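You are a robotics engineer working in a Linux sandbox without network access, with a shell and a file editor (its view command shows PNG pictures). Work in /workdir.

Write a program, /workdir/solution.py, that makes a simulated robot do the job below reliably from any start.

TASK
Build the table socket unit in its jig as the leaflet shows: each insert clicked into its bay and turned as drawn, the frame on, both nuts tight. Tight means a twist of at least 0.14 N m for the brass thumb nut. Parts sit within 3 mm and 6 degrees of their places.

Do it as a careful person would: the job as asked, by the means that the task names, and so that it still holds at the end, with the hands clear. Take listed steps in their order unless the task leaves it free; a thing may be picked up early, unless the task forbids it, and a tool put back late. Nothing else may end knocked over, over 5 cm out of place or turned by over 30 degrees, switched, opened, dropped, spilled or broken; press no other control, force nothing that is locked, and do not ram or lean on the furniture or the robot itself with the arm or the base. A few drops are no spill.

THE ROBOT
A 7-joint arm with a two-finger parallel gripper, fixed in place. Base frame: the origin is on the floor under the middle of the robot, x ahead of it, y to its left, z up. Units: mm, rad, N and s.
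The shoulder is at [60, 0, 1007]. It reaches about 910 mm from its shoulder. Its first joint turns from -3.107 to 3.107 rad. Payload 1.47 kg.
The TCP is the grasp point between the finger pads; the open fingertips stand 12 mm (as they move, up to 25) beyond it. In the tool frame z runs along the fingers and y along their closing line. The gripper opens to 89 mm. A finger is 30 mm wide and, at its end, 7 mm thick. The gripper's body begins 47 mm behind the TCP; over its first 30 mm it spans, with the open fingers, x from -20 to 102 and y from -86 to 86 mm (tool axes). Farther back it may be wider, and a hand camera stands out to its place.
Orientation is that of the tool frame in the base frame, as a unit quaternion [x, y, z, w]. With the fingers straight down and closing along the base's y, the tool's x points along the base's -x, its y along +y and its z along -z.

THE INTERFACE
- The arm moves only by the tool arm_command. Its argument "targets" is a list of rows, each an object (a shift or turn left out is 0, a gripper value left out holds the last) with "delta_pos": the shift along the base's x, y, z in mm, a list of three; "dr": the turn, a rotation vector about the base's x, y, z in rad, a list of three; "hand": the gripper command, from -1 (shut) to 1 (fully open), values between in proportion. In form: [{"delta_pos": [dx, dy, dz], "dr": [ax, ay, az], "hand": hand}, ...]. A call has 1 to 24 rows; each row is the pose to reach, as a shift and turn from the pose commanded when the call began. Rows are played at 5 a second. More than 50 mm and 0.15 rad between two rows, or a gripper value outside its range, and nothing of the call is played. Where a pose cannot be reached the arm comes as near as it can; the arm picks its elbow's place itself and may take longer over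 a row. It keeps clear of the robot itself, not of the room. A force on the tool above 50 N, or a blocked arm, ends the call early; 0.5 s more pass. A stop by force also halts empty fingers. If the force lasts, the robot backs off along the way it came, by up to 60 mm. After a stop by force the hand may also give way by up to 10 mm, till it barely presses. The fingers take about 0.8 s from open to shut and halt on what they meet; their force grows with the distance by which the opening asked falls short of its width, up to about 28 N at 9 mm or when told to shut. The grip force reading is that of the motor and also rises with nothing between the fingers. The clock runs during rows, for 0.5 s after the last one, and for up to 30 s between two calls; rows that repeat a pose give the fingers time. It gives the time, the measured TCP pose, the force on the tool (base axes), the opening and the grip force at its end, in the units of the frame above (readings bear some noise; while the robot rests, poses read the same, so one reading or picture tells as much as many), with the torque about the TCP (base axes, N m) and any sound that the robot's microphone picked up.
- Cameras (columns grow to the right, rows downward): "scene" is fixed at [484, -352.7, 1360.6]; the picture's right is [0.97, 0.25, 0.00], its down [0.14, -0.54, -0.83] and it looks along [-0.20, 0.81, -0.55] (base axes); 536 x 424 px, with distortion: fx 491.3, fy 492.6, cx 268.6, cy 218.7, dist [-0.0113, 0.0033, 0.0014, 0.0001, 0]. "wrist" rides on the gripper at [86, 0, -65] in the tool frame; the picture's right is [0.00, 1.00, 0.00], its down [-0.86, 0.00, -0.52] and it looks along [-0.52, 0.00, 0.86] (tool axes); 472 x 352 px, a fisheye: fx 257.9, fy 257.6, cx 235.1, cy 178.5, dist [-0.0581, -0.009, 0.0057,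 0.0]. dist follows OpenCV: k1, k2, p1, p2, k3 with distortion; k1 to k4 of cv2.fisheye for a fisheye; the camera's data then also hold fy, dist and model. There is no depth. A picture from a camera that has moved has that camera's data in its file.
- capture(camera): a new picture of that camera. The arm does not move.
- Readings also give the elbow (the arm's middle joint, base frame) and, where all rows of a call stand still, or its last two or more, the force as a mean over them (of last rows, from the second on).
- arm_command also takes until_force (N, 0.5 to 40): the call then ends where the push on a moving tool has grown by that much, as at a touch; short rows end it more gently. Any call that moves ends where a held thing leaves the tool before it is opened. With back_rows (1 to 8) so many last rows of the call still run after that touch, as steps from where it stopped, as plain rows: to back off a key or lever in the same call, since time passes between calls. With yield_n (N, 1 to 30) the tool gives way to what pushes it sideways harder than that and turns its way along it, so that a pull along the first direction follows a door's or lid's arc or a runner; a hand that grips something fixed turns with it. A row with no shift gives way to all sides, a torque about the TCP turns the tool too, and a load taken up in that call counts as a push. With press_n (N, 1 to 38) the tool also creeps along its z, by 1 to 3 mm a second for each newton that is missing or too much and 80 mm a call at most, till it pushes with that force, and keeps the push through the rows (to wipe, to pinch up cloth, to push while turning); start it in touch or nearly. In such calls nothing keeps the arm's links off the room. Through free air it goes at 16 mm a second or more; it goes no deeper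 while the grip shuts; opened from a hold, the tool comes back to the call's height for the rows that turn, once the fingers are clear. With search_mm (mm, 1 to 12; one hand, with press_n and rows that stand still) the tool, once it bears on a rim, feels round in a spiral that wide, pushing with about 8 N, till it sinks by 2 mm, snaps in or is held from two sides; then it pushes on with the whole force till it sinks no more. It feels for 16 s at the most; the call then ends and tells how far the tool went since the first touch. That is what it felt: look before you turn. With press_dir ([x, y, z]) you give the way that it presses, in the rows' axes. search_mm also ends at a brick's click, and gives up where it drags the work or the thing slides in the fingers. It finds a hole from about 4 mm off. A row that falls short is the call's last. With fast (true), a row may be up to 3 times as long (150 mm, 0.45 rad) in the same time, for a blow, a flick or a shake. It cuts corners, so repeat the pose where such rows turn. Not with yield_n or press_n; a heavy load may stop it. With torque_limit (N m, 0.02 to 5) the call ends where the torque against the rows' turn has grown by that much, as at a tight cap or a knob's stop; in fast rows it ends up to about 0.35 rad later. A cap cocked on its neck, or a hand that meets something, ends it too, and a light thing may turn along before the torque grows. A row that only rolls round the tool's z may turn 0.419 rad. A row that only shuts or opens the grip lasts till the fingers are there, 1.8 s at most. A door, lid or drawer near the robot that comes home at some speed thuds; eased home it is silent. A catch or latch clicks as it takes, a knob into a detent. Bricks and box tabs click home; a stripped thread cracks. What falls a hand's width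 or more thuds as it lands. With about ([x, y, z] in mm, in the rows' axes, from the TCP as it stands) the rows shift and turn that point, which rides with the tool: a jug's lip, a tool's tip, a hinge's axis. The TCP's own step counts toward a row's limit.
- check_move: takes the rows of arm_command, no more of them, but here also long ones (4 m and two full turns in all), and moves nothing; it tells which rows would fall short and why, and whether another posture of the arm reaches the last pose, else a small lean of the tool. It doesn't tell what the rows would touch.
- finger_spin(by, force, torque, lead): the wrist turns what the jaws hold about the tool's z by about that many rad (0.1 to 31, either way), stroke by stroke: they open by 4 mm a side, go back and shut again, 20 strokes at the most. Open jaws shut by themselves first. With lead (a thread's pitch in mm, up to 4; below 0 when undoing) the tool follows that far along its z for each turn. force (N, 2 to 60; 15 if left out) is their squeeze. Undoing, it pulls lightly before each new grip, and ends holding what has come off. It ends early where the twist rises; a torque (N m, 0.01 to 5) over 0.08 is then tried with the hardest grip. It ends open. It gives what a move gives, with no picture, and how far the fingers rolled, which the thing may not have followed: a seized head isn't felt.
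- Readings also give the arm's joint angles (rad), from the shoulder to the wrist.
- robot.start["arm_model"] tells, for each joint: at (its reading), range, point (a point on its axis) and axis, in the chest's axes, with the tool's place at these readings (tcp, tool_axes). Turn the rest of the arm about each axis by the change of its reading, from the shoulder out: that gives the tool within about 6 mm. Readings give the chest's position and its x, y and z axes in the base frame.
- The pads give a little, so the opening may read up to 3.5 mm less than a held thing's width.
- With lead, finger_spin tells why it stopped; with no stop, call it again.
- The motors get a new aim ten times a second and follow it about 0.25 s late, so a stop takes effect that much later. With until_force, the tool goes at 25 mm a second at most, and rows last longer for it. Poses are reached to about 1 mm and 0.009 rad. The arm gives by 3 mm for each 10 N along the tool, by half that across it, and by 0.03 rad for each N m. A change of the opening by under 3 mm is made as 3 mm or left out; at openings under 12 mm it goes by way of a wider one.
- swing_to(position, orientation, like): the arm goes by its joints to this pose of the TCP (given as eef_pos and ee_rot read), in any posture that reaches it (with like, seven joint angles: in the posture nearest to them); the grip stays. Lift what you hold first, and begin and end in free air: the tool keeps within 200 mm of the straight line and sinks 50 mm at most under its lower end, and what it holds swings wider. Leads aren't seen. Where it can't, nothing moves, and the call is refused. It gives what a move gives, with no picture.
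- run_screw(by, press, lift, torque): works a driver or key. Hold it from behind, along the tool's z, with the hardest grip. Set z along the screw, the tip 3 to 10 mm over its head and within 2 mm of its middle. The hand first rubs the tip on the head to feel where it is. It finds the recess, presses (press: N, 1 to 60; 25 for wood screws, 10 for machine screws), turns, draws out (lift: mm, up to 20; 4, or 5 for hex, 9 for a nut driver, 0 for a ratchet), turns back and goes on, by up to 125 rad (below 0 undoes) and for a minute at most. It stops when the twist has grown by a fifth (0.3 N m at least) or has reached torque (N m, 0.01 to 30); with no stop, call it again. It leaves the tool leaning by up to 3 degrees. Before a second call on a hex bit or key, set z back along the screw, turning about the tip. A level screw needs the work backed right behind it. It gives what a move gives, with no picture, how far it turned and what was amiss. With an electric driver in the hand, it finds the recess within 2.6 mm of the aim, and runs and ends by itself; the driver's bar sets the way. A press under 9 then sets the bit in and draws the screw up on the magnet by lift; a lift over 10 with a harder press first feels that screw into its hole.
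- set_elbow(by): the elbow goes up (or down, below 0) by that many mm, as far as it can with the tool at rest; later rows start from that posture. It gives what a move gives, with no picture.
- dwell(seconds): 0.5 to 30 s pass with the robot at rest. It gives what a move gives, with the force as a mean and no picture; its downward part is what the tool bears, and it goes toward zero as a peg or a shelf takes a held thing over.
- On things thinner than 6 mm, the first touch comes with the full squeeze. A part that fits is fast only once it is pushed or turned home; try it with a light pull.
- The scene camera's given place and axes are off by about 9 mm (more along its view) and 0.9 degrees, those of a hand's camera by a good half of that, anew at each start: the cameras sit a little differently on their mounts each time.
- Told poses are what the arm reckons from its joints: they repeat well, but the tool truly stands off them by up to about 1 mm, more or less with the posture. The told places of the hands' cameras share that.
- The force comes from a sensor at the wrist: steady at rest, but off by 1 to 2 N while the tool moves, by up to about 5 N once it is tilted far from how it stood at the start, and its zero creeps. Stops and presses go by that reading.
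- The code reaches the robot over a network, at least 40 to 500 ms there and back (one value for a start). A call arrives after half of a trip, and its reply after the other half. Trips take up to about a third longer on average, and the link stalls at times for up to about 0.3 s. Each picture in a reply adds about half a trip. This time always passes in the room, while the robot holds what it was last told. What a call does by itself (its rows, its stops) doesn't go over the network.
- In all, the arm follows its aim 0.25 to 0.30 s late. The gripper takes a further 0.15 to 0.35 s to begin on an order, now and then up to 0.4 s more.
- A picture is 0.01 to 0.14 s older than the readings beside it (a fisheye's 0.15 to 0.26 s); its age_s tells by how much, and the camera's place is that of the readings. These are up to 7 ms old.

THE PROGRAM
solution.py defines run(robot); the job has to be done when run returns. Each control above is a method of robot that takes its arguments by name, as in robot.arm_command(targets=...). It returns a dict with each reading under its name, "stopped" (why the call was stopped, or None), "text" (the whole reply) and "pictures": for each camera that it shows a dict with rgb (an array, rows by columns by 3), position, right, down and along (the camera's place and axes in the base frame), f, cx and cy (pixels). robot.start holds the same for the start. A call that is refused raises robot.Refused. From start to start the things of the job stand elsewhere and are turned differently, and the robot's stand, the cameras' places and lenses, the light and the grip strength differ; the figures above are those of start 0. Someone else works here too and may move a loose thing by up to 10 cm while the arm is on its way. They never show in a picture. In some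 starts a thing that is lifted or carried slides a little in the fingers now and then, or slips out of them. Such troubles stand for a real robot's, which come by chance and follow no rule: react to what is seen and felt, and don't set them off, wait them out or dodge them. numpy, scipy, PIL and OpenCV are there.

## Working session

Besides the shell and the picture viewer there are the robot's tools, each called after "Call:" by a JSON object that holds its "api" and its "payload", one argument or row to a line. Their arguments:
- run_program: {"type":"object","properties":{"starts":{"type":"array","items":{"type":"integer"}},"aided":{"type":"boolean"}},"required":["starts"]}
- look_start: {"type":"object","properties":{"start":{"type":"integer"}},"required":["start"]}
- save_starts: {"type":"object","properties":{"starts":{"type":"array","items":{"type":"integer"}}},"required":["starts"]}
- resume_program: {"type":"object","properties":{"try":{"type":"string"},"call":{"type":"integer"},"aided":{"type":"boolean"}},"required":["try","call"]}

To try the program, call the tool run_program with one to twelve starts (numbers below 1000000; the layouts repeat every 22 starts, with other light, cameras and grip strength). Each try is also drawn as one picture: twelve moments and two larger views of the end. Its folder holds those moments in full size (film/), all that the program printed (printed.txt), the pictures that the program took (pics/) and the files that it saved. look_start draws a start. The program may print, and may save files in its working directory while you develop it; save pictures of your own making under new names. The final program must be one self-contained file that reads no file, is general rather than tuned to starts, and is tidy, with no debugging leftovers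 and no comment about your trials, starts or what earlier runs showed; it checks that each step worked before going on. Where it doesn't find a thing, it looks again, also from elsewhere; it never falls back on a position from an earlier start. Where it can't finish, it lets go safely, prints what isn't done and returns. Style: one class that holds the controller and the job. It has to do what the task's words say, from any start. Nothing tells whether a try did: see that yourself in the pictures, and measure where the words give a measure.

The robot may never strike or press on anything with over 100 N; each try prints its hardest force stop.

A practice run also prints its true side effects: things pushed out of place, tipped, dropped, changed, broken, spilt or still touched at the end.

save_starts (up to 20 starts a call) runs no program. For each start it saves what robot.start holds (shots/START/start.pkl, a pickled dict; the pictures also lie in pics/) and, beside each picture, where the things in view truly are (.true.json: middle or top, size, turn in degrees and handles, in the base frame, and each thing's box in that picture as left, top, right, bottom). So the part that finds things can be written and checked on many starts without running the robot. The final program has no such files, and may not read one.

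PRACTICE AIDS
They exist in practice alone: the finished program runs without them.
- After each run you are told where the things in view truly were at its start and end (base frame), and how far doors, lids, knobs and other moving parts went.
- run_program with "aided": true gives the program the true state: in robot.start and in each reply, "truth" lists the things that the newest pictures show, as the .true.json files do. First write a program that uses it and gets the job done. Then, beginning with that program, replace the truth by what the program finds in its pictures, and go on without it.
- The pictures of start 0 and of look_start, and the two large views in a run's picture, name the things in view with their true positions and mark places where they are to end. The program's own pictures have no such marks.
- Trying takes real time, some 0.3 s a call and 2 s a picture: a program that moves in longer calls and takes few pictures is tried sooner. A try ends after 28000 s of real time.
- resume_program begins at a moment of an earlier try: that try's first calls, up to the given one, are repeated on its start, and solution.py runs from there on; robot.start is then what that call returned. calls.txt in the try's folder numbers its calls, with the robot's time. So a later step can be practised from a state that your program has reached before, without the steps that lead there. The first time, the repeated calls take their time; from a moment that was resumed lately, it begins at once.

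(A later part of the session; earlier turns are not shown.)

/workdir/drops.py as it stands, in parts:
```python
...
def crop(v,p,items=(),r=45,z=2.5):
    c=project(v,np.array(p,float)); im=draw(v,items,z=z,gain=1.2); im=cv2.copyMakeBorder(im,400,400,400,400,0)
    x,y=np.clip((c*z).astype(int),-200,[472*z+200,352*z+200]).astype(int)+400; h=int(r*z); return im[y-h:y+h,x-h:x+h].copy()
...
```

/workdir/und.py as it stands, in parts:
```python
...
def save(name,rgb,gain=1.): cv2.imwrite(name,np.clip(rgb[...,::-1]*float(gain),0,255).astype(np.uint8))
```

```bash
cd /workdir && cat src/c2_hand.py src/c_shape.py src/b_geom.py; cat dbg.py; cat mkresume.py; cat t_mc.py
```

```text
# ------------------------------------------------------------------ the hand

CAMERA_SEAT = np.array([86.0, 0.0, -65.0])
OPEN = 88.8


def finger_reach(opening):
    """How far the fingertips stand beyond the TCP."""
    return np.interp(opening, (0, 21.6, 30.8, 44.8, 57.6, 70.8, OPEN), (24.4, 25.2, 24.9, 23.5, 21.5, 18.5, 12.4))


def finger_boxes(opening):
    tip, y = finger_reach(opening), opening / 2
    return [block((-half, side * y, top), (half, side * (y + thick), bottom)) for side in (1, -1)
            for half, thick, top, bottom in ((15.5, 9.5, tip - 12, tip), (16, 14, tip - 24, tip - 12),
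                                             (17, 19, tip - 45, tip - 24), (22, 44, -60, tip - 45))]


def hand_boxes(opening):
    """Boxes round the fingers, the gripper's body, its camera and the flange, in tool axes."""
    return finger_boxes(opening) + [
        block((-24, -58, -77), (40, 58, -42)), block((-42, -60, -150), (42, 60, -77)),
        block((66, -22, -100), (106, 22, -50)), block((30, -22, -146), (115, 22, -67)),
        block((-64, -25, -146), (-30, 25, -72)), block((-58, -58, -305), (58, 58, -150))]


# A stance is the tool's pose with its closing line level: x, y, z, yaw, tilt.

def pose_of(stance):
    return tool_axes(stance[..., 3], stance[..., 4]), stance[..., :3]


def stance_of(R, p):
    yaw = np.arctan2(R[0, 1], -R[1, 1])
    return np.array([*p, yaw, np.arctan2(R[:, 2] @ spin(Z, yaw)[:, 0], -R[2, 2])])


def raised(stance, by):
    return stance + np.multiply.outer(by, [0, 0, 1, 0, 0])


def between(keys, step, turn=0.12):
    """Evenly spaced stances along straight legs through the keys, the first left out."""
    legs = []
    for a, b in zip(keys, keys[1:]):
        count = max(np.linalg.norm((b - a)[:3]) / step, np.linalg.norm((b - a)[3:]) / turn, 1)
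        legs.append(np.linspace(a, b, int(np.ceil(count)) + 1)[1:])
    return np.concatenate(legs)


def clearance(R, p, boxes, obstacles, enough=12.0):
    """For many tool poses: the least gap between boxes that ride with the tool and the obstacles."""
    own, middle, half = map(np.array, zip(*boxes))
    Rb, cb, hb = map(np.array, zip(*obstacles))
    centre = p[:, None] + middle @ flipped(R)
    outside = np.maximum(np.abs(apply(flipped(Rb), centre[:, :, None] - cb)) - hb, 0)
    near = np.linalg.norm(outside, axis=-1) < np.linalg.norm(half, axis=-1)[:, None] + enough
    i, j, k = np.nonzero(near)
    least = np.full(len(p), enough)
    np.minimum.at(least, i, gap_between(R[i] @ own[j], centre[i, j], half[j], Rb[k], cb[k], hb[k]))
    return least


def make_arm(start):
    model, chest = start['arm_model'], np.array(start['chest axes'], float)
    origin = np.array(start['chest position'])
    return Record(at=np.array(model['at']), limits=np.array(model['range']),
                  points=model['point'] @ chest + origin, axes=unit(model['axis'] @ chest),
                  tcp=model['tcp'] @ chest + origin, tool=(model['tool_axes'] @ chest).T)


def forward(arm, joints):
    """For many postures: the tool's pose, and a point and the direction of each joint's axis."""
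    R, shift, points, axes = np.tile(np.eye(3), (len(joints), 1, 1)), 0.0, [], []
    for point, axis, angle in zip(arm.points, arm.axes, (joints - arm.at).T):
        points.append(R @ point + shift)
        axes.append(R @ axis)
        R = R @ spin(axis, angle)
        shift = points[-1] - R @ point
    return R @ arm.tool, R @ arm.tcp + shift, np.stack(points, 1), np.stack(axes, 1)


def postures(arm, stances):
    """Elbow-up joint angles for many stances, and how far they keep from limits (below 0: no way)."""
    R, p = pose_of(stances)
    joints = np.tile([0, 0.6, 0, 1.7, 0, 0.9, 0], (len(p), 1))
    joints[:, 0] = bearing(p - arm.points[0])
    joints[:, 6] = wrap(joints[:, 0] - stances[:, 3])
    used = [0, 1, 3, 4, 5, 6]
    for _ in range(25):
        Rn, pn, points, axes = forward(arm, joints)
        error = np.hstack([(p - pn) / 250, np.cross(Rn, R, axis=1).sum(2) / 2])
        slopes = np.concatenate([np.cross(axes, pn[:, None] - points) / 250, axes], 2)[:, used]
        step = np.linalg.solve(slopes @ flipped(slopes) + 0.003 * np.eye(6), slopes @ error[..., None])[..., 0]
        joints[:, used] += step * np.minimum(1, 0.3 / (np.abs(step).max(1, keepdims=True) + 1e-9))
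        joints[:, 3] = np.maximum(joints[:, 3], 0.55)
    ease = np.min([(joints - arm.limits[:, 0]).min(1), (arm.limits[:, 1] - joints).min(1),
                   joints[:, 3] - 0.6, 1.8 - np.abs(joints[:, 4]), joints[:, 5] - 0.1], 0)
    return joints, np.where(np.linalg.norm(error, axis=1) < 0.004, ease, -1.0)


# ------------------------------------------------------------------ outlines
# An outline is an array of edge samples, each with five vectors: the point, the edge's
# direction, the normals of the two faces that meet there, and the way into the first face.
# With equal normals the edge is drawn on a face; a normal shorter than 1 marks a rounded side.

def edge(a, b, normal, other, inward, spacing=4.0):
    a, b = np.array(a, float), np.array(b, float)
    count = int(np.clip(np.linalg.norm(b - a) / spacing, 1, 30))
    return [[a + (b - a) * (k + 0.7) / (count + 0.4), unit(b - a), normal, other, inward]
            for k in range(count)]


def loop(corners, z, normal, sides=True, hole=False):
    """The rim of a level face, corners anticlockwise; a hole has the face on its outside."""
    samples = []
    for a, b in zip(corners, np.roll(corners, -1, 0)):
        inward = np.cross(Z, unit(np.append(b - a, 0))) * (-1 if hole else 1)
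        samples += edge([*a, z], [*b, z], normal, -inward if sides else normal, inward)
    return samples


def rectangle(length, width):
    return np.array([[1, 1], [-1, 1], [-1, -1], [1, -1]]) * [length / 2, width / 2]


def circle(diameter, count=20):
    a = np.arange(count) * 2 * np.pi / count
    return np.stack([np.cos(a), np.sin(a)], 1) * diameter / 2 / np.cos(np.pi / count)


def prism(corners, height, middle=0.0, foot=0.0, rounded=False):
    """An upright prism, its lower edges chamfered by foot."""
    top, bottom = middle + height / 2, middle - height / 2
    samples = loop(corners, top, Z) + loop(corners - foot * np.sign(corners), bottom, -Z)
    normals = np.cross(unit(np.pad(np.roll(corners, -1, 0) - corners, ((0, 0), (0, 1)))), Z)
    for corner, one, other in zip(corners, normals, np.roll(normals, 1, 0)):
        samples += edge([*corner, bottom + 2 * foot], [*corner, top], one,
                        other * (0.5 if rounded else 1), np.cross(Z, one))
    return samples


def collar(diameter, z):
    """The lower rim of a narrow foot, which shows only from low down."""
    return [[point, along, down, unit(1.5 * down - inward), inward]
            for point, along, down, _, inward in loop(circle(diameter, 9), z, -Z)]


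def make_shape(size, hue, outline, rests=(np.eye(3),), anchor=0.0, blob=None, hollow=False, marked=False):
    """hue: rows that grow, in log colour, from the bench to the thing.  rests: how it can lie.

    A search starts from a patch of the thing's colour, blob wide and anchor off its middle.
    """
    return Record(size=np.array(size, float), hue=np.array(hue, float), outline=np.array(outline, float),
                  rests=rests, anchor=anchor, blob=blob, hollow=hollow, marked=marked, grey=abs(np.sum(hue)) > 1)


def insert_shape(width, hue):
    outline = prism(rectangle(width, 45), 32, foot=1.5)
    rests = [np.eye(3), spin(Y, np.pi / 2)]
    if width == 45:
        outline += loop(circle(38.5), 16, Z, sides=False, hole=True)
    else:
        rests.append(spin(X, np.pi / 2))
    return make_shape((width, 45, 32), hue, outline, rests, blob=width / 2 + 14, hollow=width == 45, marked=True)


DARK, LIGHT = -np.eye(3), np.eye(3)
RED, GREEN, BLUE = [X - Y, X - Z], [Y - X, Y - Z], [Z - X, Z - Y]
YELLOW, WOOD = [X - Z, [-1.4, 2.4, -1]], [X - Z, X - Y, Y - Z]

RIM = 39.0                      # top of the housing above the bench
STUD_X, STUD_TOP = 113.0, 62.0
SEATED_TOP = 51.0               # top of a clicked insert, and of the frame
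NUT_START = 55.5                # underside of a nut that rests on the start of its thread
JIG = [((-158, -38, 0), (158, 38, 5.5)), ((-125.5, -28.5, 0), (125.5, 28.5, RIM)),
       ((-20, -35, 0), (20, 35, 20)), ((-135, -35, 0), (-107, 35, 25)), ((107, -35, 0), (135, 35, 25)),
       ((-116, -3, 0), (-110, 3, STUD_TOP)), ((110, -3, 0), (116, 3, STUD_TOP))]

# The leaflet's order: name, shape, and the bay's place along the housing, the orange mark on the left.
INSERTS = [('red mains insert', insert_shape(45, RED), 73.0),
           ('white mains insert', insert_shape(45, LIGHT), -73.0),
           ('blue network insert', insert_shape(22, BLUE), -12.3),
           ('black charging insert', insert_shape(22, DARK), -36.9),
           ('green audio insert', insert_shape(22, GREEN), 36.9),
           ('yellow video insert', insert_shape(22, YELLOW), 12.3)]
FRAME = make_shape((252, 58, 12), DARK, prism(rectangle(252, 58), 12)
                   + loop(rectangle(191.5, 46), 6, Z, hole=True) + loop(rectangle(191.5, 46), -6, -Z, hole=True),
                   anchor=111.0, blob=24.0)
NUT_HEAD = 2.5                  # middle of the knurled head over the nut's own; the collar is under it
NUT = make_shape((22, 22, 14), YELLOW, prism(circle(21.5), 9, middle=NUT_HEAD, rounded=True) + collar(12, -7)
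                 + loop(circle(5.2, 15), 7, Z, sides=False, hole=True)
                 + loop(circle(6.2, 15), -7, -Z, sides=False, hole=True),
                 spin(X, np.radians([0, 180, 90, -90])), blob=14.0)
BOARD = make_shape((110, 50, 8), WOOD, prism(rectangle(110, 50), 8), anchor=30.0, blob=36.0)
BAYS = make_shape((191.6, 46.3, 0), LIGHT, loop(rectangle(191.6, 46.3), RIM - 1.5, Z, sides=False, hole=True))
LEAN = np.array([0.0, 0.47, 0.883])
LEAFLET = make_shape((420, 193, 265), LIGHT, edge(-210 * X, 210 * X, Z, Z, LEAN) + [
    s for side in (X, -X) for s in edge(210 * side, 210 * side + 120 * LEAN, Z, Z, -side, 8.0)])


# ------------------------------------------------------------------ geometry

def unit(v):
    return v / (np.linalg.norm(v, axis=-1, keepdims=True) + 1e-12)


def wrap(angle):
    return (angle + np.pi) % (2 * np.pi) - np.pi


def bearing(v):
    return np.arctan2(v[..., 1], v[..., 0])


def spin(axis, angle):
    """Rotation matrices about one unit axis, for an angle or an array of angles."""
    k = np.cross(np.eye(3), axis)
    a = np.asarray(angle, float)[..., None, None]
    return np.eye(3) + np.sin(a) * k + (1 - np.cos(a)) * (k @ k)


def turned(vector):
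    return Rotation.from_rotvec(vector).as_matrix()


def turn_of(R):
    return Rotation.from_matrix(R).as_rotvec()


def flipped(R):
    return np.swapaxes(R, -1, -2)


def apply(R, v):
    return (R @ np.asarray(v, float)[..., None])[..., 0]


def aligned(R, direction):
    """R turned the shortest way till its nearest axis lies along the direction."""
    along = direction @ R
    k = np.abs(along).argmax()
    return turned(unit(np.cross(R[:, k] * np.sign(along[k]), direction)) * np.arccos(min(abs(along[k]), 1))) @ R


def is_level(R):
    return np.abs(R[2]).max() > np.cos(0.06)


def tool_axes(yaw, tilt=0.0):
    """Fingers down, the camera's side towards yaw; a tilt above 0 swings the camera to the top."""
    return spin(Z, yaw) @ spin(Y, -np.asarray(tilt)) @ np.diag([1.0, -1.0, -1.0])


def block(low, high, R=np.eye(3), p=np.zeros(3)):
    """An oriented box (axes, middle, half size) from two corners given in the pose (R, p)."""
    low, high = np.array(low, float), np.array(high, float)
    return R, p + R @ (low + high) / 2, np.abs(high - low) / 2


def gap_between(Ra, ca, ha, Rb, cb, hb):
    """How far oriented boxes are apart at least; below 0 they overlap.  Broadcasts."""
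    a, b = np.broadcast_arrays(flipped(Ra), flipped(Rb))
    across = np.cross(a[..., :, None, :], b[..., None, :, :]).reshape(a.shape[:-2] + (9, 3))
    axes = np.concatenate([a, b, unit(across + 1e-6 * Z)], -2)
    reach = apply(np.abs(axes @ Ra), ha) + apply(np.abs(axes @ Rb), hb)
    return (np.abs(apply(axes, cb - ca)) - reach).max(-1)
"""development wrapper: logs and saves pictures; appended to the program for practice runs only"""
import functools, pickle, time
np.set_printoptions(suppress=True, linewidth=220, precision=2)
_J = SocketUnitJob
_log = open('log.txt', 'w')
_depth = [0]
def _say(*a): print(' ' * _depth[0] + ' '.join(str(x) for x in a), file=_log, flush=True)
def _fmt(job, a):
    if isinstance(a, Record):
        if hasattr(a, 'name'): return a.name.split()[0]
        if hasattr(a, 'purpose'): return f'{a.purpose}{_fmt(job, a.stance)}o{a.opening:.0f}'
        return '.'
    if isinstance(a, np.ndarray) and a.shape == (5,):
        b = job.in_bench(a[:3]); return '(%.1f %.1f %.1f|%.1f %.1f)' % (*b, np.degrees(wrap(a[3] - bearing(job.bench[0][:, 0]))), np.degrees(a[4]))
    if isinstance(a, (float, np.floating)): return '%.2f' % a
    if isinstance(a, (list, tuple, np.ndarray)) or callable(a): return '.'
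    return str(a)
def _part(job, part):
    if part.p is None: return part.name.split()[0] + ' None'
    R = job.bench[0].T @ part.R
    return '%s %s z%s y%s s%.2f' % (part.name.split()[0], job.in_bench(part.p).round(1), R[:, 2].round(2), R[:, 1].round(2), part.share)
def _truth(job, part):
    T = [t for t in job.robot.truth if t['name'] == part.name or 'nut' in part.name and t['name'] == 'brass thumb nut']
    if not T: return ' T?'
    t = min(T, key=lambda t: np.linalg.norm(t['centre'] - (job.bench[1] if part.p is None else part.p)))
    return f" T{job.in_bench(np.array(t['centre'])).round(1)}t{t.get('tilt')}" + ('' if part.read else ' unread')
def _wrap(name):
    f = getattr(_J, name)
    @functools.wraps(f)
    def g(self, *a, **k):
        _depth[0] += 1
        try: r = f(self, *a, **k)
        finally: _depth[0] -= 1
        extra = ''
        if name in ('locate', 'study'): extra = _part(self, a[0]) + _truth(self, a[0])
        if name == 'find_near': extra = _part(self, a[1])
        if name == 'identify': extra = '\n' + '\n'.join('      ' + _part(self, p) for p in a[1])
        if name == 'check_hold': extra = f' load {self.held.load.p}'
        if name in ('measure_housing', 'find_jig', 'map_fixtures'): extra = f'{self.bench[1]} {np.degrees(bearing(self.bench[0][:, 0])):.2f} mount {self.mount[:3]} {np.degrees(self.mount[3:])} sense {self.sense} fixtures {len(self.fixtures)}'
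        if name == 'map_fixtures' and self.fixtures: extra += f' {self.in_bench(self.fixtures[-2][1])}'
        if name in ('travel', 'feel_down', 'lower_into', 'pick', 'click_home', 'set_down', 'screw_nut'):
            l = self.reading; extra = f"at{_fmt(self, self.stance())} F{l['force']} w{l['grip_width']}" + (f" q{np.array(l['joint angles'])}" if name == 'travel' else '')
        _say(f"[{self.robot.n} t{self.reading['clock']:.0f}]", name, *[_fmt(self, x) for x in a], '->', _fmt(self, r), extra)
        return r
    setattr(_J, name, g)
for _n in ('find_jig map_fixtures measure_housing identify locate find_near pick set_down travel feel_down lower_into check_hold click_home '
           'swing touch screw_nut seat_frame seat_insert straighten_arm make_room let_go free_stance study').split() + list(globals().get('EXTRA', ())):
    if hasattr(_J, _n): _wrap(_n)
_J.carrying_now = False
_travel = _J.travel
def _travel2(self, goal):
    _J.carrying_now = True
    try: return _travel(self, goal)
    finally: _J.carrying_now = False
_J.travel = _travel2
_look = _J.look
def _look2(self):
    v = _look(self)
    s = {k: x for k, x in self.__dict__.items() if k not in ('robot', 'troubles')}
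    s['reading'] = {k: x for k, x in self.reading.items() if k != 'pictures'}
    s['parts_'] = [(p.name, p.R, p.p, p.share, p.placed) for p in self.parts + [self.board]]
    s['doubt_'] = [(p.name, p.doubtful, p.absent) for p in self.parts]
    s['held_'] = self.held and (self.held.part.name, self.held.load.R, self.held.load.p, self.held.width)
    for k in ('parts', 'inserts', 'frame', 'nuts', 'board', 'held', 'arm'): s.pop(k, None)
    pic = dict(self.robot.last['pictures']['wrist'], position=v.place); pic['rgb'] = cv2.imencode('.png', pic['rgb'])[1]
    pickle.dump(dict(pic=pic, truth=self.robot.last.get('truth'), state=s), open('v%04d.pkl' % self.robot.n, 'wb'))
    self.robot.truth = self.robot.last.get('truth') or []
    _say(f'[{self.robot.n}] look')
    return v
_J.look = _look2
class _Spy:
    def __init__(s, r):
        s.r, s.n, s.start, s.Refused, s.count, s.truth = r, 0, r.start, r.Refused, {}, []
        s.rng = np.random.default_rng(int(abs(r.start['pictures']['wrist']['f']) * 1000) % 9973 + SEED)
    def __getattr__(s, name):
        def f(**k):
            job = s.job
            if name == 'arm_command' and job.held and job.carrying_now and len(k['targets']) > 3:
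                part = job.held.part; kind = 'nut' if part.shape is NUT else 'frame' if part.shape is FRAME else 'insert'
                if s.count.get(part.name, 0) < DROP_MAX and s.rng.random() < DROP.get(kind, 0):
                    s.count[part.name] = s.count.get(part.name, 0) + 1
                    rows = k['targets']; cut = int(len(rows) * s.rng.random() ** 0.6); cut = min(max(cut, 1), len(rows) - 2)
                    rows = rows[:cut + 2]; rows[cut - 1] = dict(rows[cut - 1], hand=float(np.clip((job.held.width + 10 - 44.8) / 44, -1, 1)))
                    s.r.arm_command(targets=rows); s.last = dict(s.r.arm_command(targets=[dict(hand=-1.0)])); s.n += 2
                    s.last['stopped'] = 'test'; s.last['text'] += '\nTEST DROP: the held thing left the tool'
                    _say(f'   <{s.n} TESTDROP>', part.name, job.in_bench(np.array(s.last['eef_pos'])).round(), s.last['grip_width']); print('test drop', part.name, s.n)
                    return s.last
            s.last = getattr(s.r, name)(**k); s.n += 1
            t = [x for x in s.last['text'].split('\n') if x.split(':')[0] not in ('clock', 'eef_pos', 'ee_rot', 'force', 'mean force', 'moment', 'grip_width', 'finger_force', 'joint angles', 'elbow', 'chest position', 'chest axes', "joints allow a turn about the tool's z of")]
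            if name != 'capture' and (t or 'press_n' in k): _say(f'   <{s.n} {name}>', s.last['eef_pos'], s.last['force'], s.last['grip_width'], [x[:170] for x in t])
            return s.last
        return f
def _resume(robot):
    import base64, zlib
    st = pickle.loads(zlib.decompress(base64.b64decode(STATE))); now = robot.start
    pic = robot.capture(camera='wrist')
    class R2: start = {**st['start_'], **now, 'pictures': pic['pictures']}; Refused = robot.Refused
    job = _J(R2); robot.start = R2.start; job.robot = _Spy(robot); job.robot.job = job
    for k, v in st.items():
        if not k.endswith('_') and k != 'reading': setattr(job, k, v)
    by = {p.name.split()[0]: p for p in job.parts + [job.board]}
    for n, R, p, sh, pl in st['parts_']:
        q = by[n.split()[0]]; q.R, q.p, q.share, q.placed, q.done = R, p, sh, pl, pl
    if st['held_']:
        n, R, p, w = st['held_']; q = by[n.split()[0]]; job.held = Record(part=q, load=Record(shape=q.shape, R=R, p=p), width=w)
    exec(PLAN, dict(globals(), **by, job=job))
def run(robot):
    if 'STATE' in globals(): return _resume(robot)
    t = time.process_time(); job = _J(_Spy(robot)); job.robot.job = job
    if SKIP: job.inserts = job.inserts[:6 - SKIP]
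    job.run()
    print('clock', job.reading['clock'], 'calls', job.robot.n, 'cpu', round(time.process_time() - t))
"""mkresume.py RUN LOOKCALL 'plan' : cfg that restores the job as at that look"""
import sys,pickle,base64,zlib,glob
from data import *
g=load_src(); d=glob.glob('runs/'+sys.argv[1])[0]; s=pickle.load(open(f'{d}/v{int(sys.argv[2]):04d}.pkl','rb'))['state']
s['start_']={k:v for k,v in pickle.load(open(f"shots/{int(d.split('start')[-1])%22}/start.pkl",'rb')).items() if k in('arm_model','chest axes','chest position')}
open('cfg.py','w').write("DROP, DROP_MAX, SKIP, SEED = {}, 2, 0, 1\nSTATE=%r\nPLAN=%r\n"%(base64.b64encode(zlib.compress(pickle.dumps(s))),sys.argv[3]))
from rv import *
import re,sys,time
RUNS={int(d.split('start')[-1])%22:d for d in sorted(glob.glob('runs/019*')+glob.glob('runs/020*')+glob.glob('runs/021*')+glob.glob('runs/022*'))}
def layout(L):
    d=RUNS[L]; n=int(re.search(r'\[(\d+) t\d+\] identify',open(d+'/log.txt').read()).group(1))
    f=[f for f in sorted(glob.glob(d+'/v0*.pkl')) if int(f[-8:-4])>n][0]
    job=load(f)[0]; job.arm=make_arm(pickle.load(open(f'shots/{L}/start.pkl','rb'))); return job
def any_grasp(job,part):
    if job.best_grasp(part,working_grasps(part.shape,part.R,part.p)): return 'w'
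    G=shifting_grasps(part.shape,part.R,part.p)
    if job.best_grasp(part,G): return 's'
    g=job.best_grasp(part,shifting_grasps(part.shape,part.R,part.p,SKEWS),-3.0); print(part.name[:3],g and (np.degrees(g.stance[3:]).round(),g.gap.round(1),round(g.cost,1)))
    return 't' if g else 'X'
if __name__=='__main__':
  rng=np.random.default_rng(0); N=int(sys.argv[1]); tot={}
  for L in range(22):
    job=layout(L); out=''; bad=[]
    for part in job.parts:
        if part.p is None: out+=' ?'; continue
        p0=part.p.copy(); out+=' '+any_grasp(job,part).upper()
        for _ in range(N):
            for _ in range(50):
                part.p=p0+spin(Z,rng.uniform(0,7))[:,0]*rng.uniform(50,100); x,y,_z=job.in_bench(part.p)
                if job.gap_round(part.shape,part.R,part.p,job.things(part))>10 and y>-225 and -380<x<450: break
            job.ground.append([x,y]); r=any_grasp(job,part); job.ground.pop(); out+=r; tot[r]=tot.get(r,0)+1
            if r in 'Xt': bad.append(f'{r}{part.name[:3]}({x:.0f},{y:.0f})r{np.linalg.norm((part.p-job.arm.points[0])[:2]):.0f}')
        part.p=None
    print(L,out,' '.join(bad),flush=True)
  print(tot)
```

```bash
cd /workdir && ls runs/034_start70403 runs/034_start70403/film runs/034_start70400; cat runs/034_start70403/printed.txt; tail -60 runs/034_start70403/calls.txt | cut -c1-200
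```

```text
runs/034_start70400:
calls.txt
film
film.png
pics
printed.txt
solution.py

runs/034_start70403:
calls.txt
film
film.png
pics
printed.txt
solution.py

runs/034_start70403/film:
00_0s.png
01_37s.png
02_73s.png
03_144s.png
04_216s.png
05_301s.png
06_378s.png
07_531s.png
08_734s.png
09_904s.png
10_1057s.png
11_1227s.png
red mains insert: slipped from the fingers
red mains insert: not in its place, taking it anew
red mains insert: fitted
white mains insert: fitted
blue network insert: slipped from the fingers
blue network insert: slipped from the fingers
blue network insert: not in its place, taking it anew
blue network insert: fitted
black charging insert: fitted
green audio insert: fitted
yellow video insert: fitted
face frame: slipped from the fingers
face frame: not in its place, taking it anew
Starting over: there is no room to take hold of the face frame
Starting over: there is no room to take hold of the face frame
Stopping: there is no room to take hold of the face frame
Not done: face frame, left thumb nut, right thumb nut
487 1057.0 s arm_command
488 1058.9 s arm_command
489 1061.8 s arm_command
490 1063.1 s dwell
491 1063.3 s capture
492 1071.2 s arm_command
493 1072.4 s dwell
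494 1072.7 s capture
495 1074.5 s arm_command
496 1077.6 s arm_command
497 1079.0 s arm_command
498 1081.1 s arm_command
499 1084.9 s arm_command
500 1087.1 s arm_command
501 1089.2 s arm_command
502 1093.9 s arm_command
503 1095.2 s dwell
504 1095.4 s capture
505 1100.6 s arm_command
506 1101.9 s dwell
507 1102.2 s capture
508 1107.6 s arm_command
509 1112.6 s arm_command
510 1113.8 s dwell
511 1114.1 s capture
512 1117.9 s arm_command
513 1119.2 s dwell
514 1119.4 s capture
515 1133.9 s arm_command
516 1138.6 s arm_command
517 1139.9 s dwell
518 1140.1 s capture
519 1145.3 s arm_command
520 1146.6 s dwell
521 1146.9 s capture
522 1152.3 s arm_command
523 1157.3 s arm_command
524 1158.5 s dwell
525 1158.8 s capture
526 1162.6 s arm_command
527 1163.8 s arm_command
528 1165.0 s arm_command
529 1166.2 s dwell
530 1166.5 s capture
531 1180.4 s arm_command
532 1185.1 s arm_command
533 1186.3 s dwell
534 1186.5 s capture
535 1191.8 s arm_command
536 1193.0 s dwell
537 1193.3 s capture
538 1198.7 s arm_command
539 1203.7 s arm_command
540 1204.9 s arm_command
541 1206.2 s dwell
542 1206.4 s capture
543 1210.2 s arm_command
544 1211.5 s dwell
545 1211.7 s capture
546 1226.6 s arm_command
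```

View /workdir/runs/034_start70403/film.png

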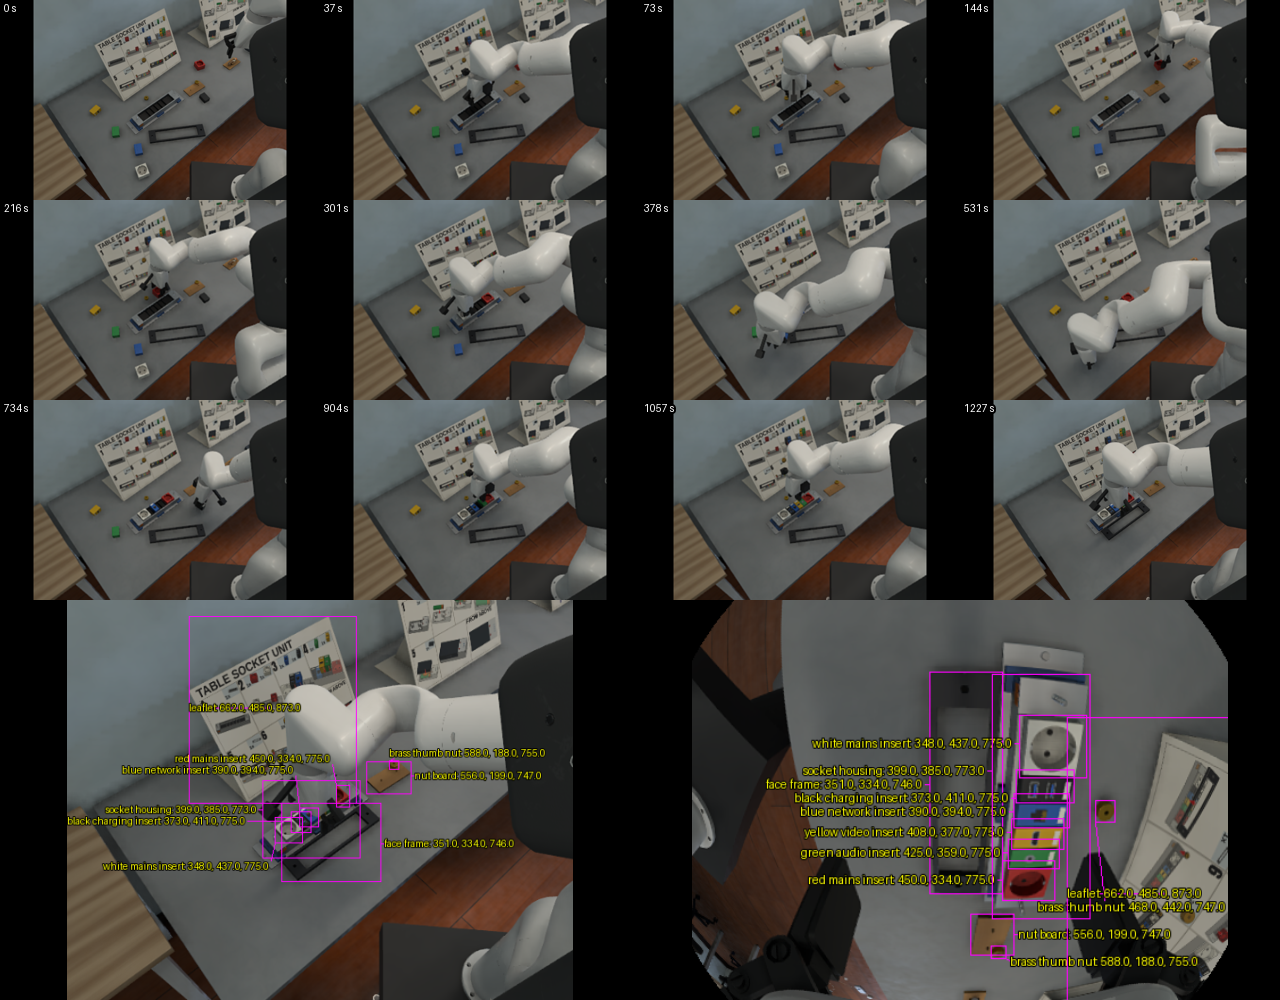

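View /workdir/runs/034_start70400/film.png

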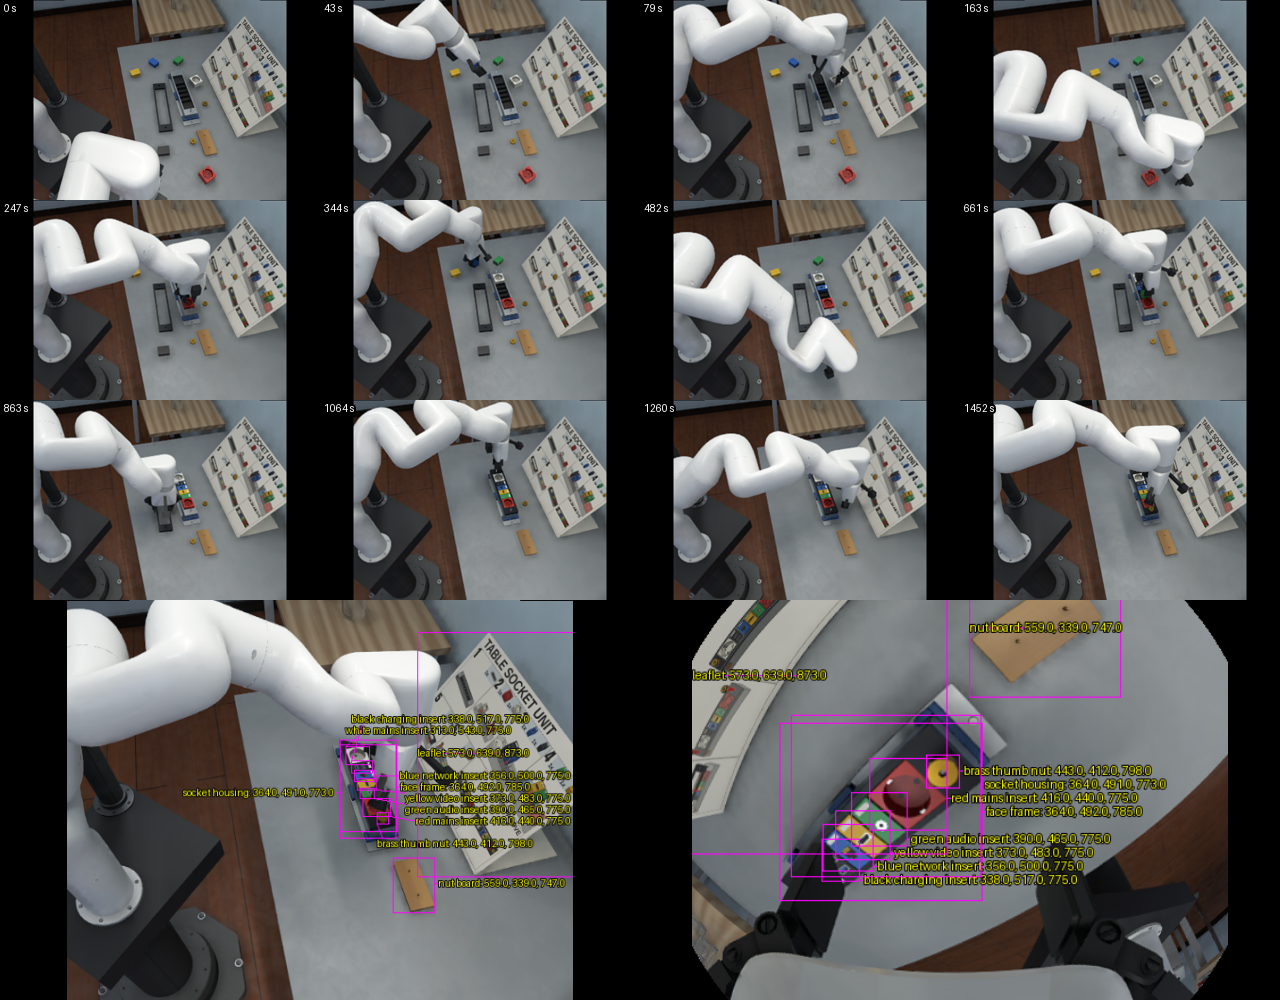

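```bash
cd /workdir && ls runs/034_start70403/pics | tail -40; sed -n 455,492p runs/034_start70403/calls.txt
```

```text
478_wrist.json
478_wrist.png
487_wrist.json
487_wrist.png
491_wrist.json
491_wrist.png
499_wrist.json
499_wrist.png
508_wrist.json
508_wrist.png
512_wrist.json
512_wrist.png
544_wrist.json
544_wrist.png
547_wrist.json
547_wrist.png
557_wrist.json
557_wrist.png
560_wrist.json
560_wrist.png
565_wrist.json
565_wrist.png
568_wrist.json
568_wrist.png
572_wrist.json
572_wrist.png
575_wrist.json
575_wrist.png
579_wrist.json
579_wrist.png
584_wrist.json
584_wrist.png
589_wrist.json
589_wrist.png
592_wrist.json
592_wrist.png
597_wrist.json
597_wrist.png
600_wrist.json
600_wrist.png
455 1003.1 s dwell
456 1003.3 s capture
457 1009.0 s arm_command
458 1010.0 s arm_command
459 1011.3 s dwell
460 1011.5 s capture
461 1013.3 s arm_command
462 1015.7 s arm_command
463 1017.0 s arm_command
464 1018.6 s arm_command
465 1024.0 s arm_command
466 1025.8 s arm_command
467 1027.6 s arm_command
468 1028.9 s arm_command
469 1030.1 s arm_command
470 1031.3 s arm_command
471 1032.5 s arm_command
472 1034.8 s arm_command
473 1035.9 s arm_command
474 1037.1 s arm_command
475 1038.3 s arm_command
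476 1039.7 s arm_command
477 1041.0 s arm_command
478 1042.4 s arm_command
479 1043.6 s arm_command
480 1044.8 s arm_command
481 1046.0 s arm_command
482 1048.5 s arm_command
483 1051.6 s arm_command
484 1052.9 s arm_command
485 1054.2 s arm_command
486 1055.4 s arm_command
487 1057.0 s arm_command
488 1058.9 s arm_command
489 1061.8 s arm_command
490 1063.1 s dwell
491 1063.3 s capture
492 1071.2 s arm_command
```

```bash
cd /workdir && ls runs/034_start70400/film runs/034_start70400/pics | tail -42; cat runs/034_start70400/printed.txt; python - <<'E'
from PIL import Image
import glob
fs=sorted(glob.glob('runs/034_start70400/film/*.png'))[-3:]
ims=[Image.open(f) for f in fs]
print([i.size for i in ims])
ps=sorted(glob.glob('runs/034_start70400/pics/*.png'))[-1:]
W=Image.new('RGB',(1500,1000))
for k,i in enumerate(ims):
    w,h=i.size
    W.paste(i.crop((int(w*.48),int(h*.25),int(w*.8),int(h*.68))).resize((500,530),Image.LANCZOS),(500*k,0))
W.paste(Image.open(ps[0]).resize((630,470)),(0,530))
W.save('tmp/a.png')
E
```

```text
410_wrist.json
410_wrist.png
415_wrist.json
415_wrist.png
418_wrist.json
418_wrist.png
421_wrist.json
421_wrist.png
449_wrist.json
449_wrist.png
453_wrist.json
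453_wrist.png
462_wrist.json
462_wrist.png
465_wrist.json
465_wrist.png
473_wrist.json
473_wrist.png
477_wrist.json
477_wrist.png
484_wrist.json
484_wrist.png
510_wrist.json
510_wrist.png
513_wrist.json
513_wrist.png
517_wrist.json
517_wrist.png
520_wrist.json
520_wrist.png
539_wrist.json
539_wrist.png
542_wrist.json
542_wrist.png
551_wrist.json
551_wrist.png
575_wrist.json
575_wrist.png
578_wrist.json
578_wrist.png
586_wrist.json
586_wrist.png
red mains insert: fitted
white mains insert: fitted
blue network insert: fitted
black charging insert: fitted
green audio insert: fitted
yellow video insert: slipped from the fingers
yellow video insert: not in its place, taking it anew
yellow video insert: fitted
face frame: not in its place, taking it anew
face frame: not in its place, taking it anew
face frame: fitted
left thumb nut: fitted
right thumb nut: fitted
The socket unit is built.
[(640, 400), (640, 400), (640, 400)]
```

View /workdir/tmp/a.png

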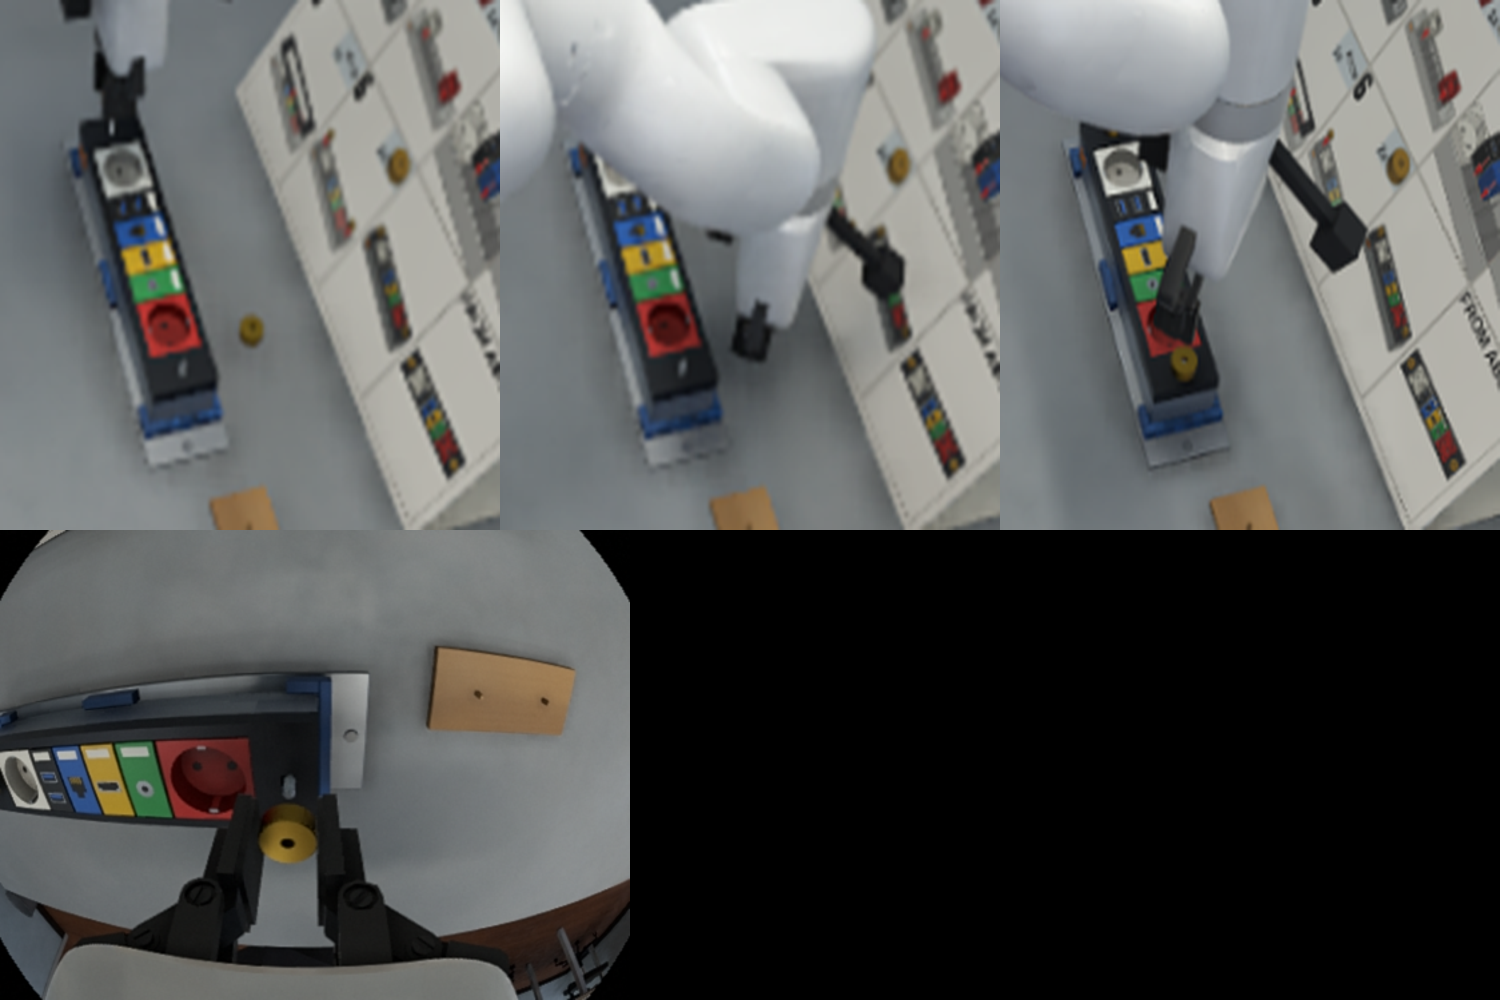

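```bash
cd /workdir && python - <<'E'
from PIL import Image
W=Image.new('RGB',(1416,1056))
for k,n in enumerate((542,551,575,578)):
    W.paste(Image.open(f'runs/034_start70400/pics/{n}_wrist.png').resize((708,528),Image.LANCZOS),(708*(k%2),528*(k//2)))
W.save('tmp/a.png')
E
```

```text
(no output)
```

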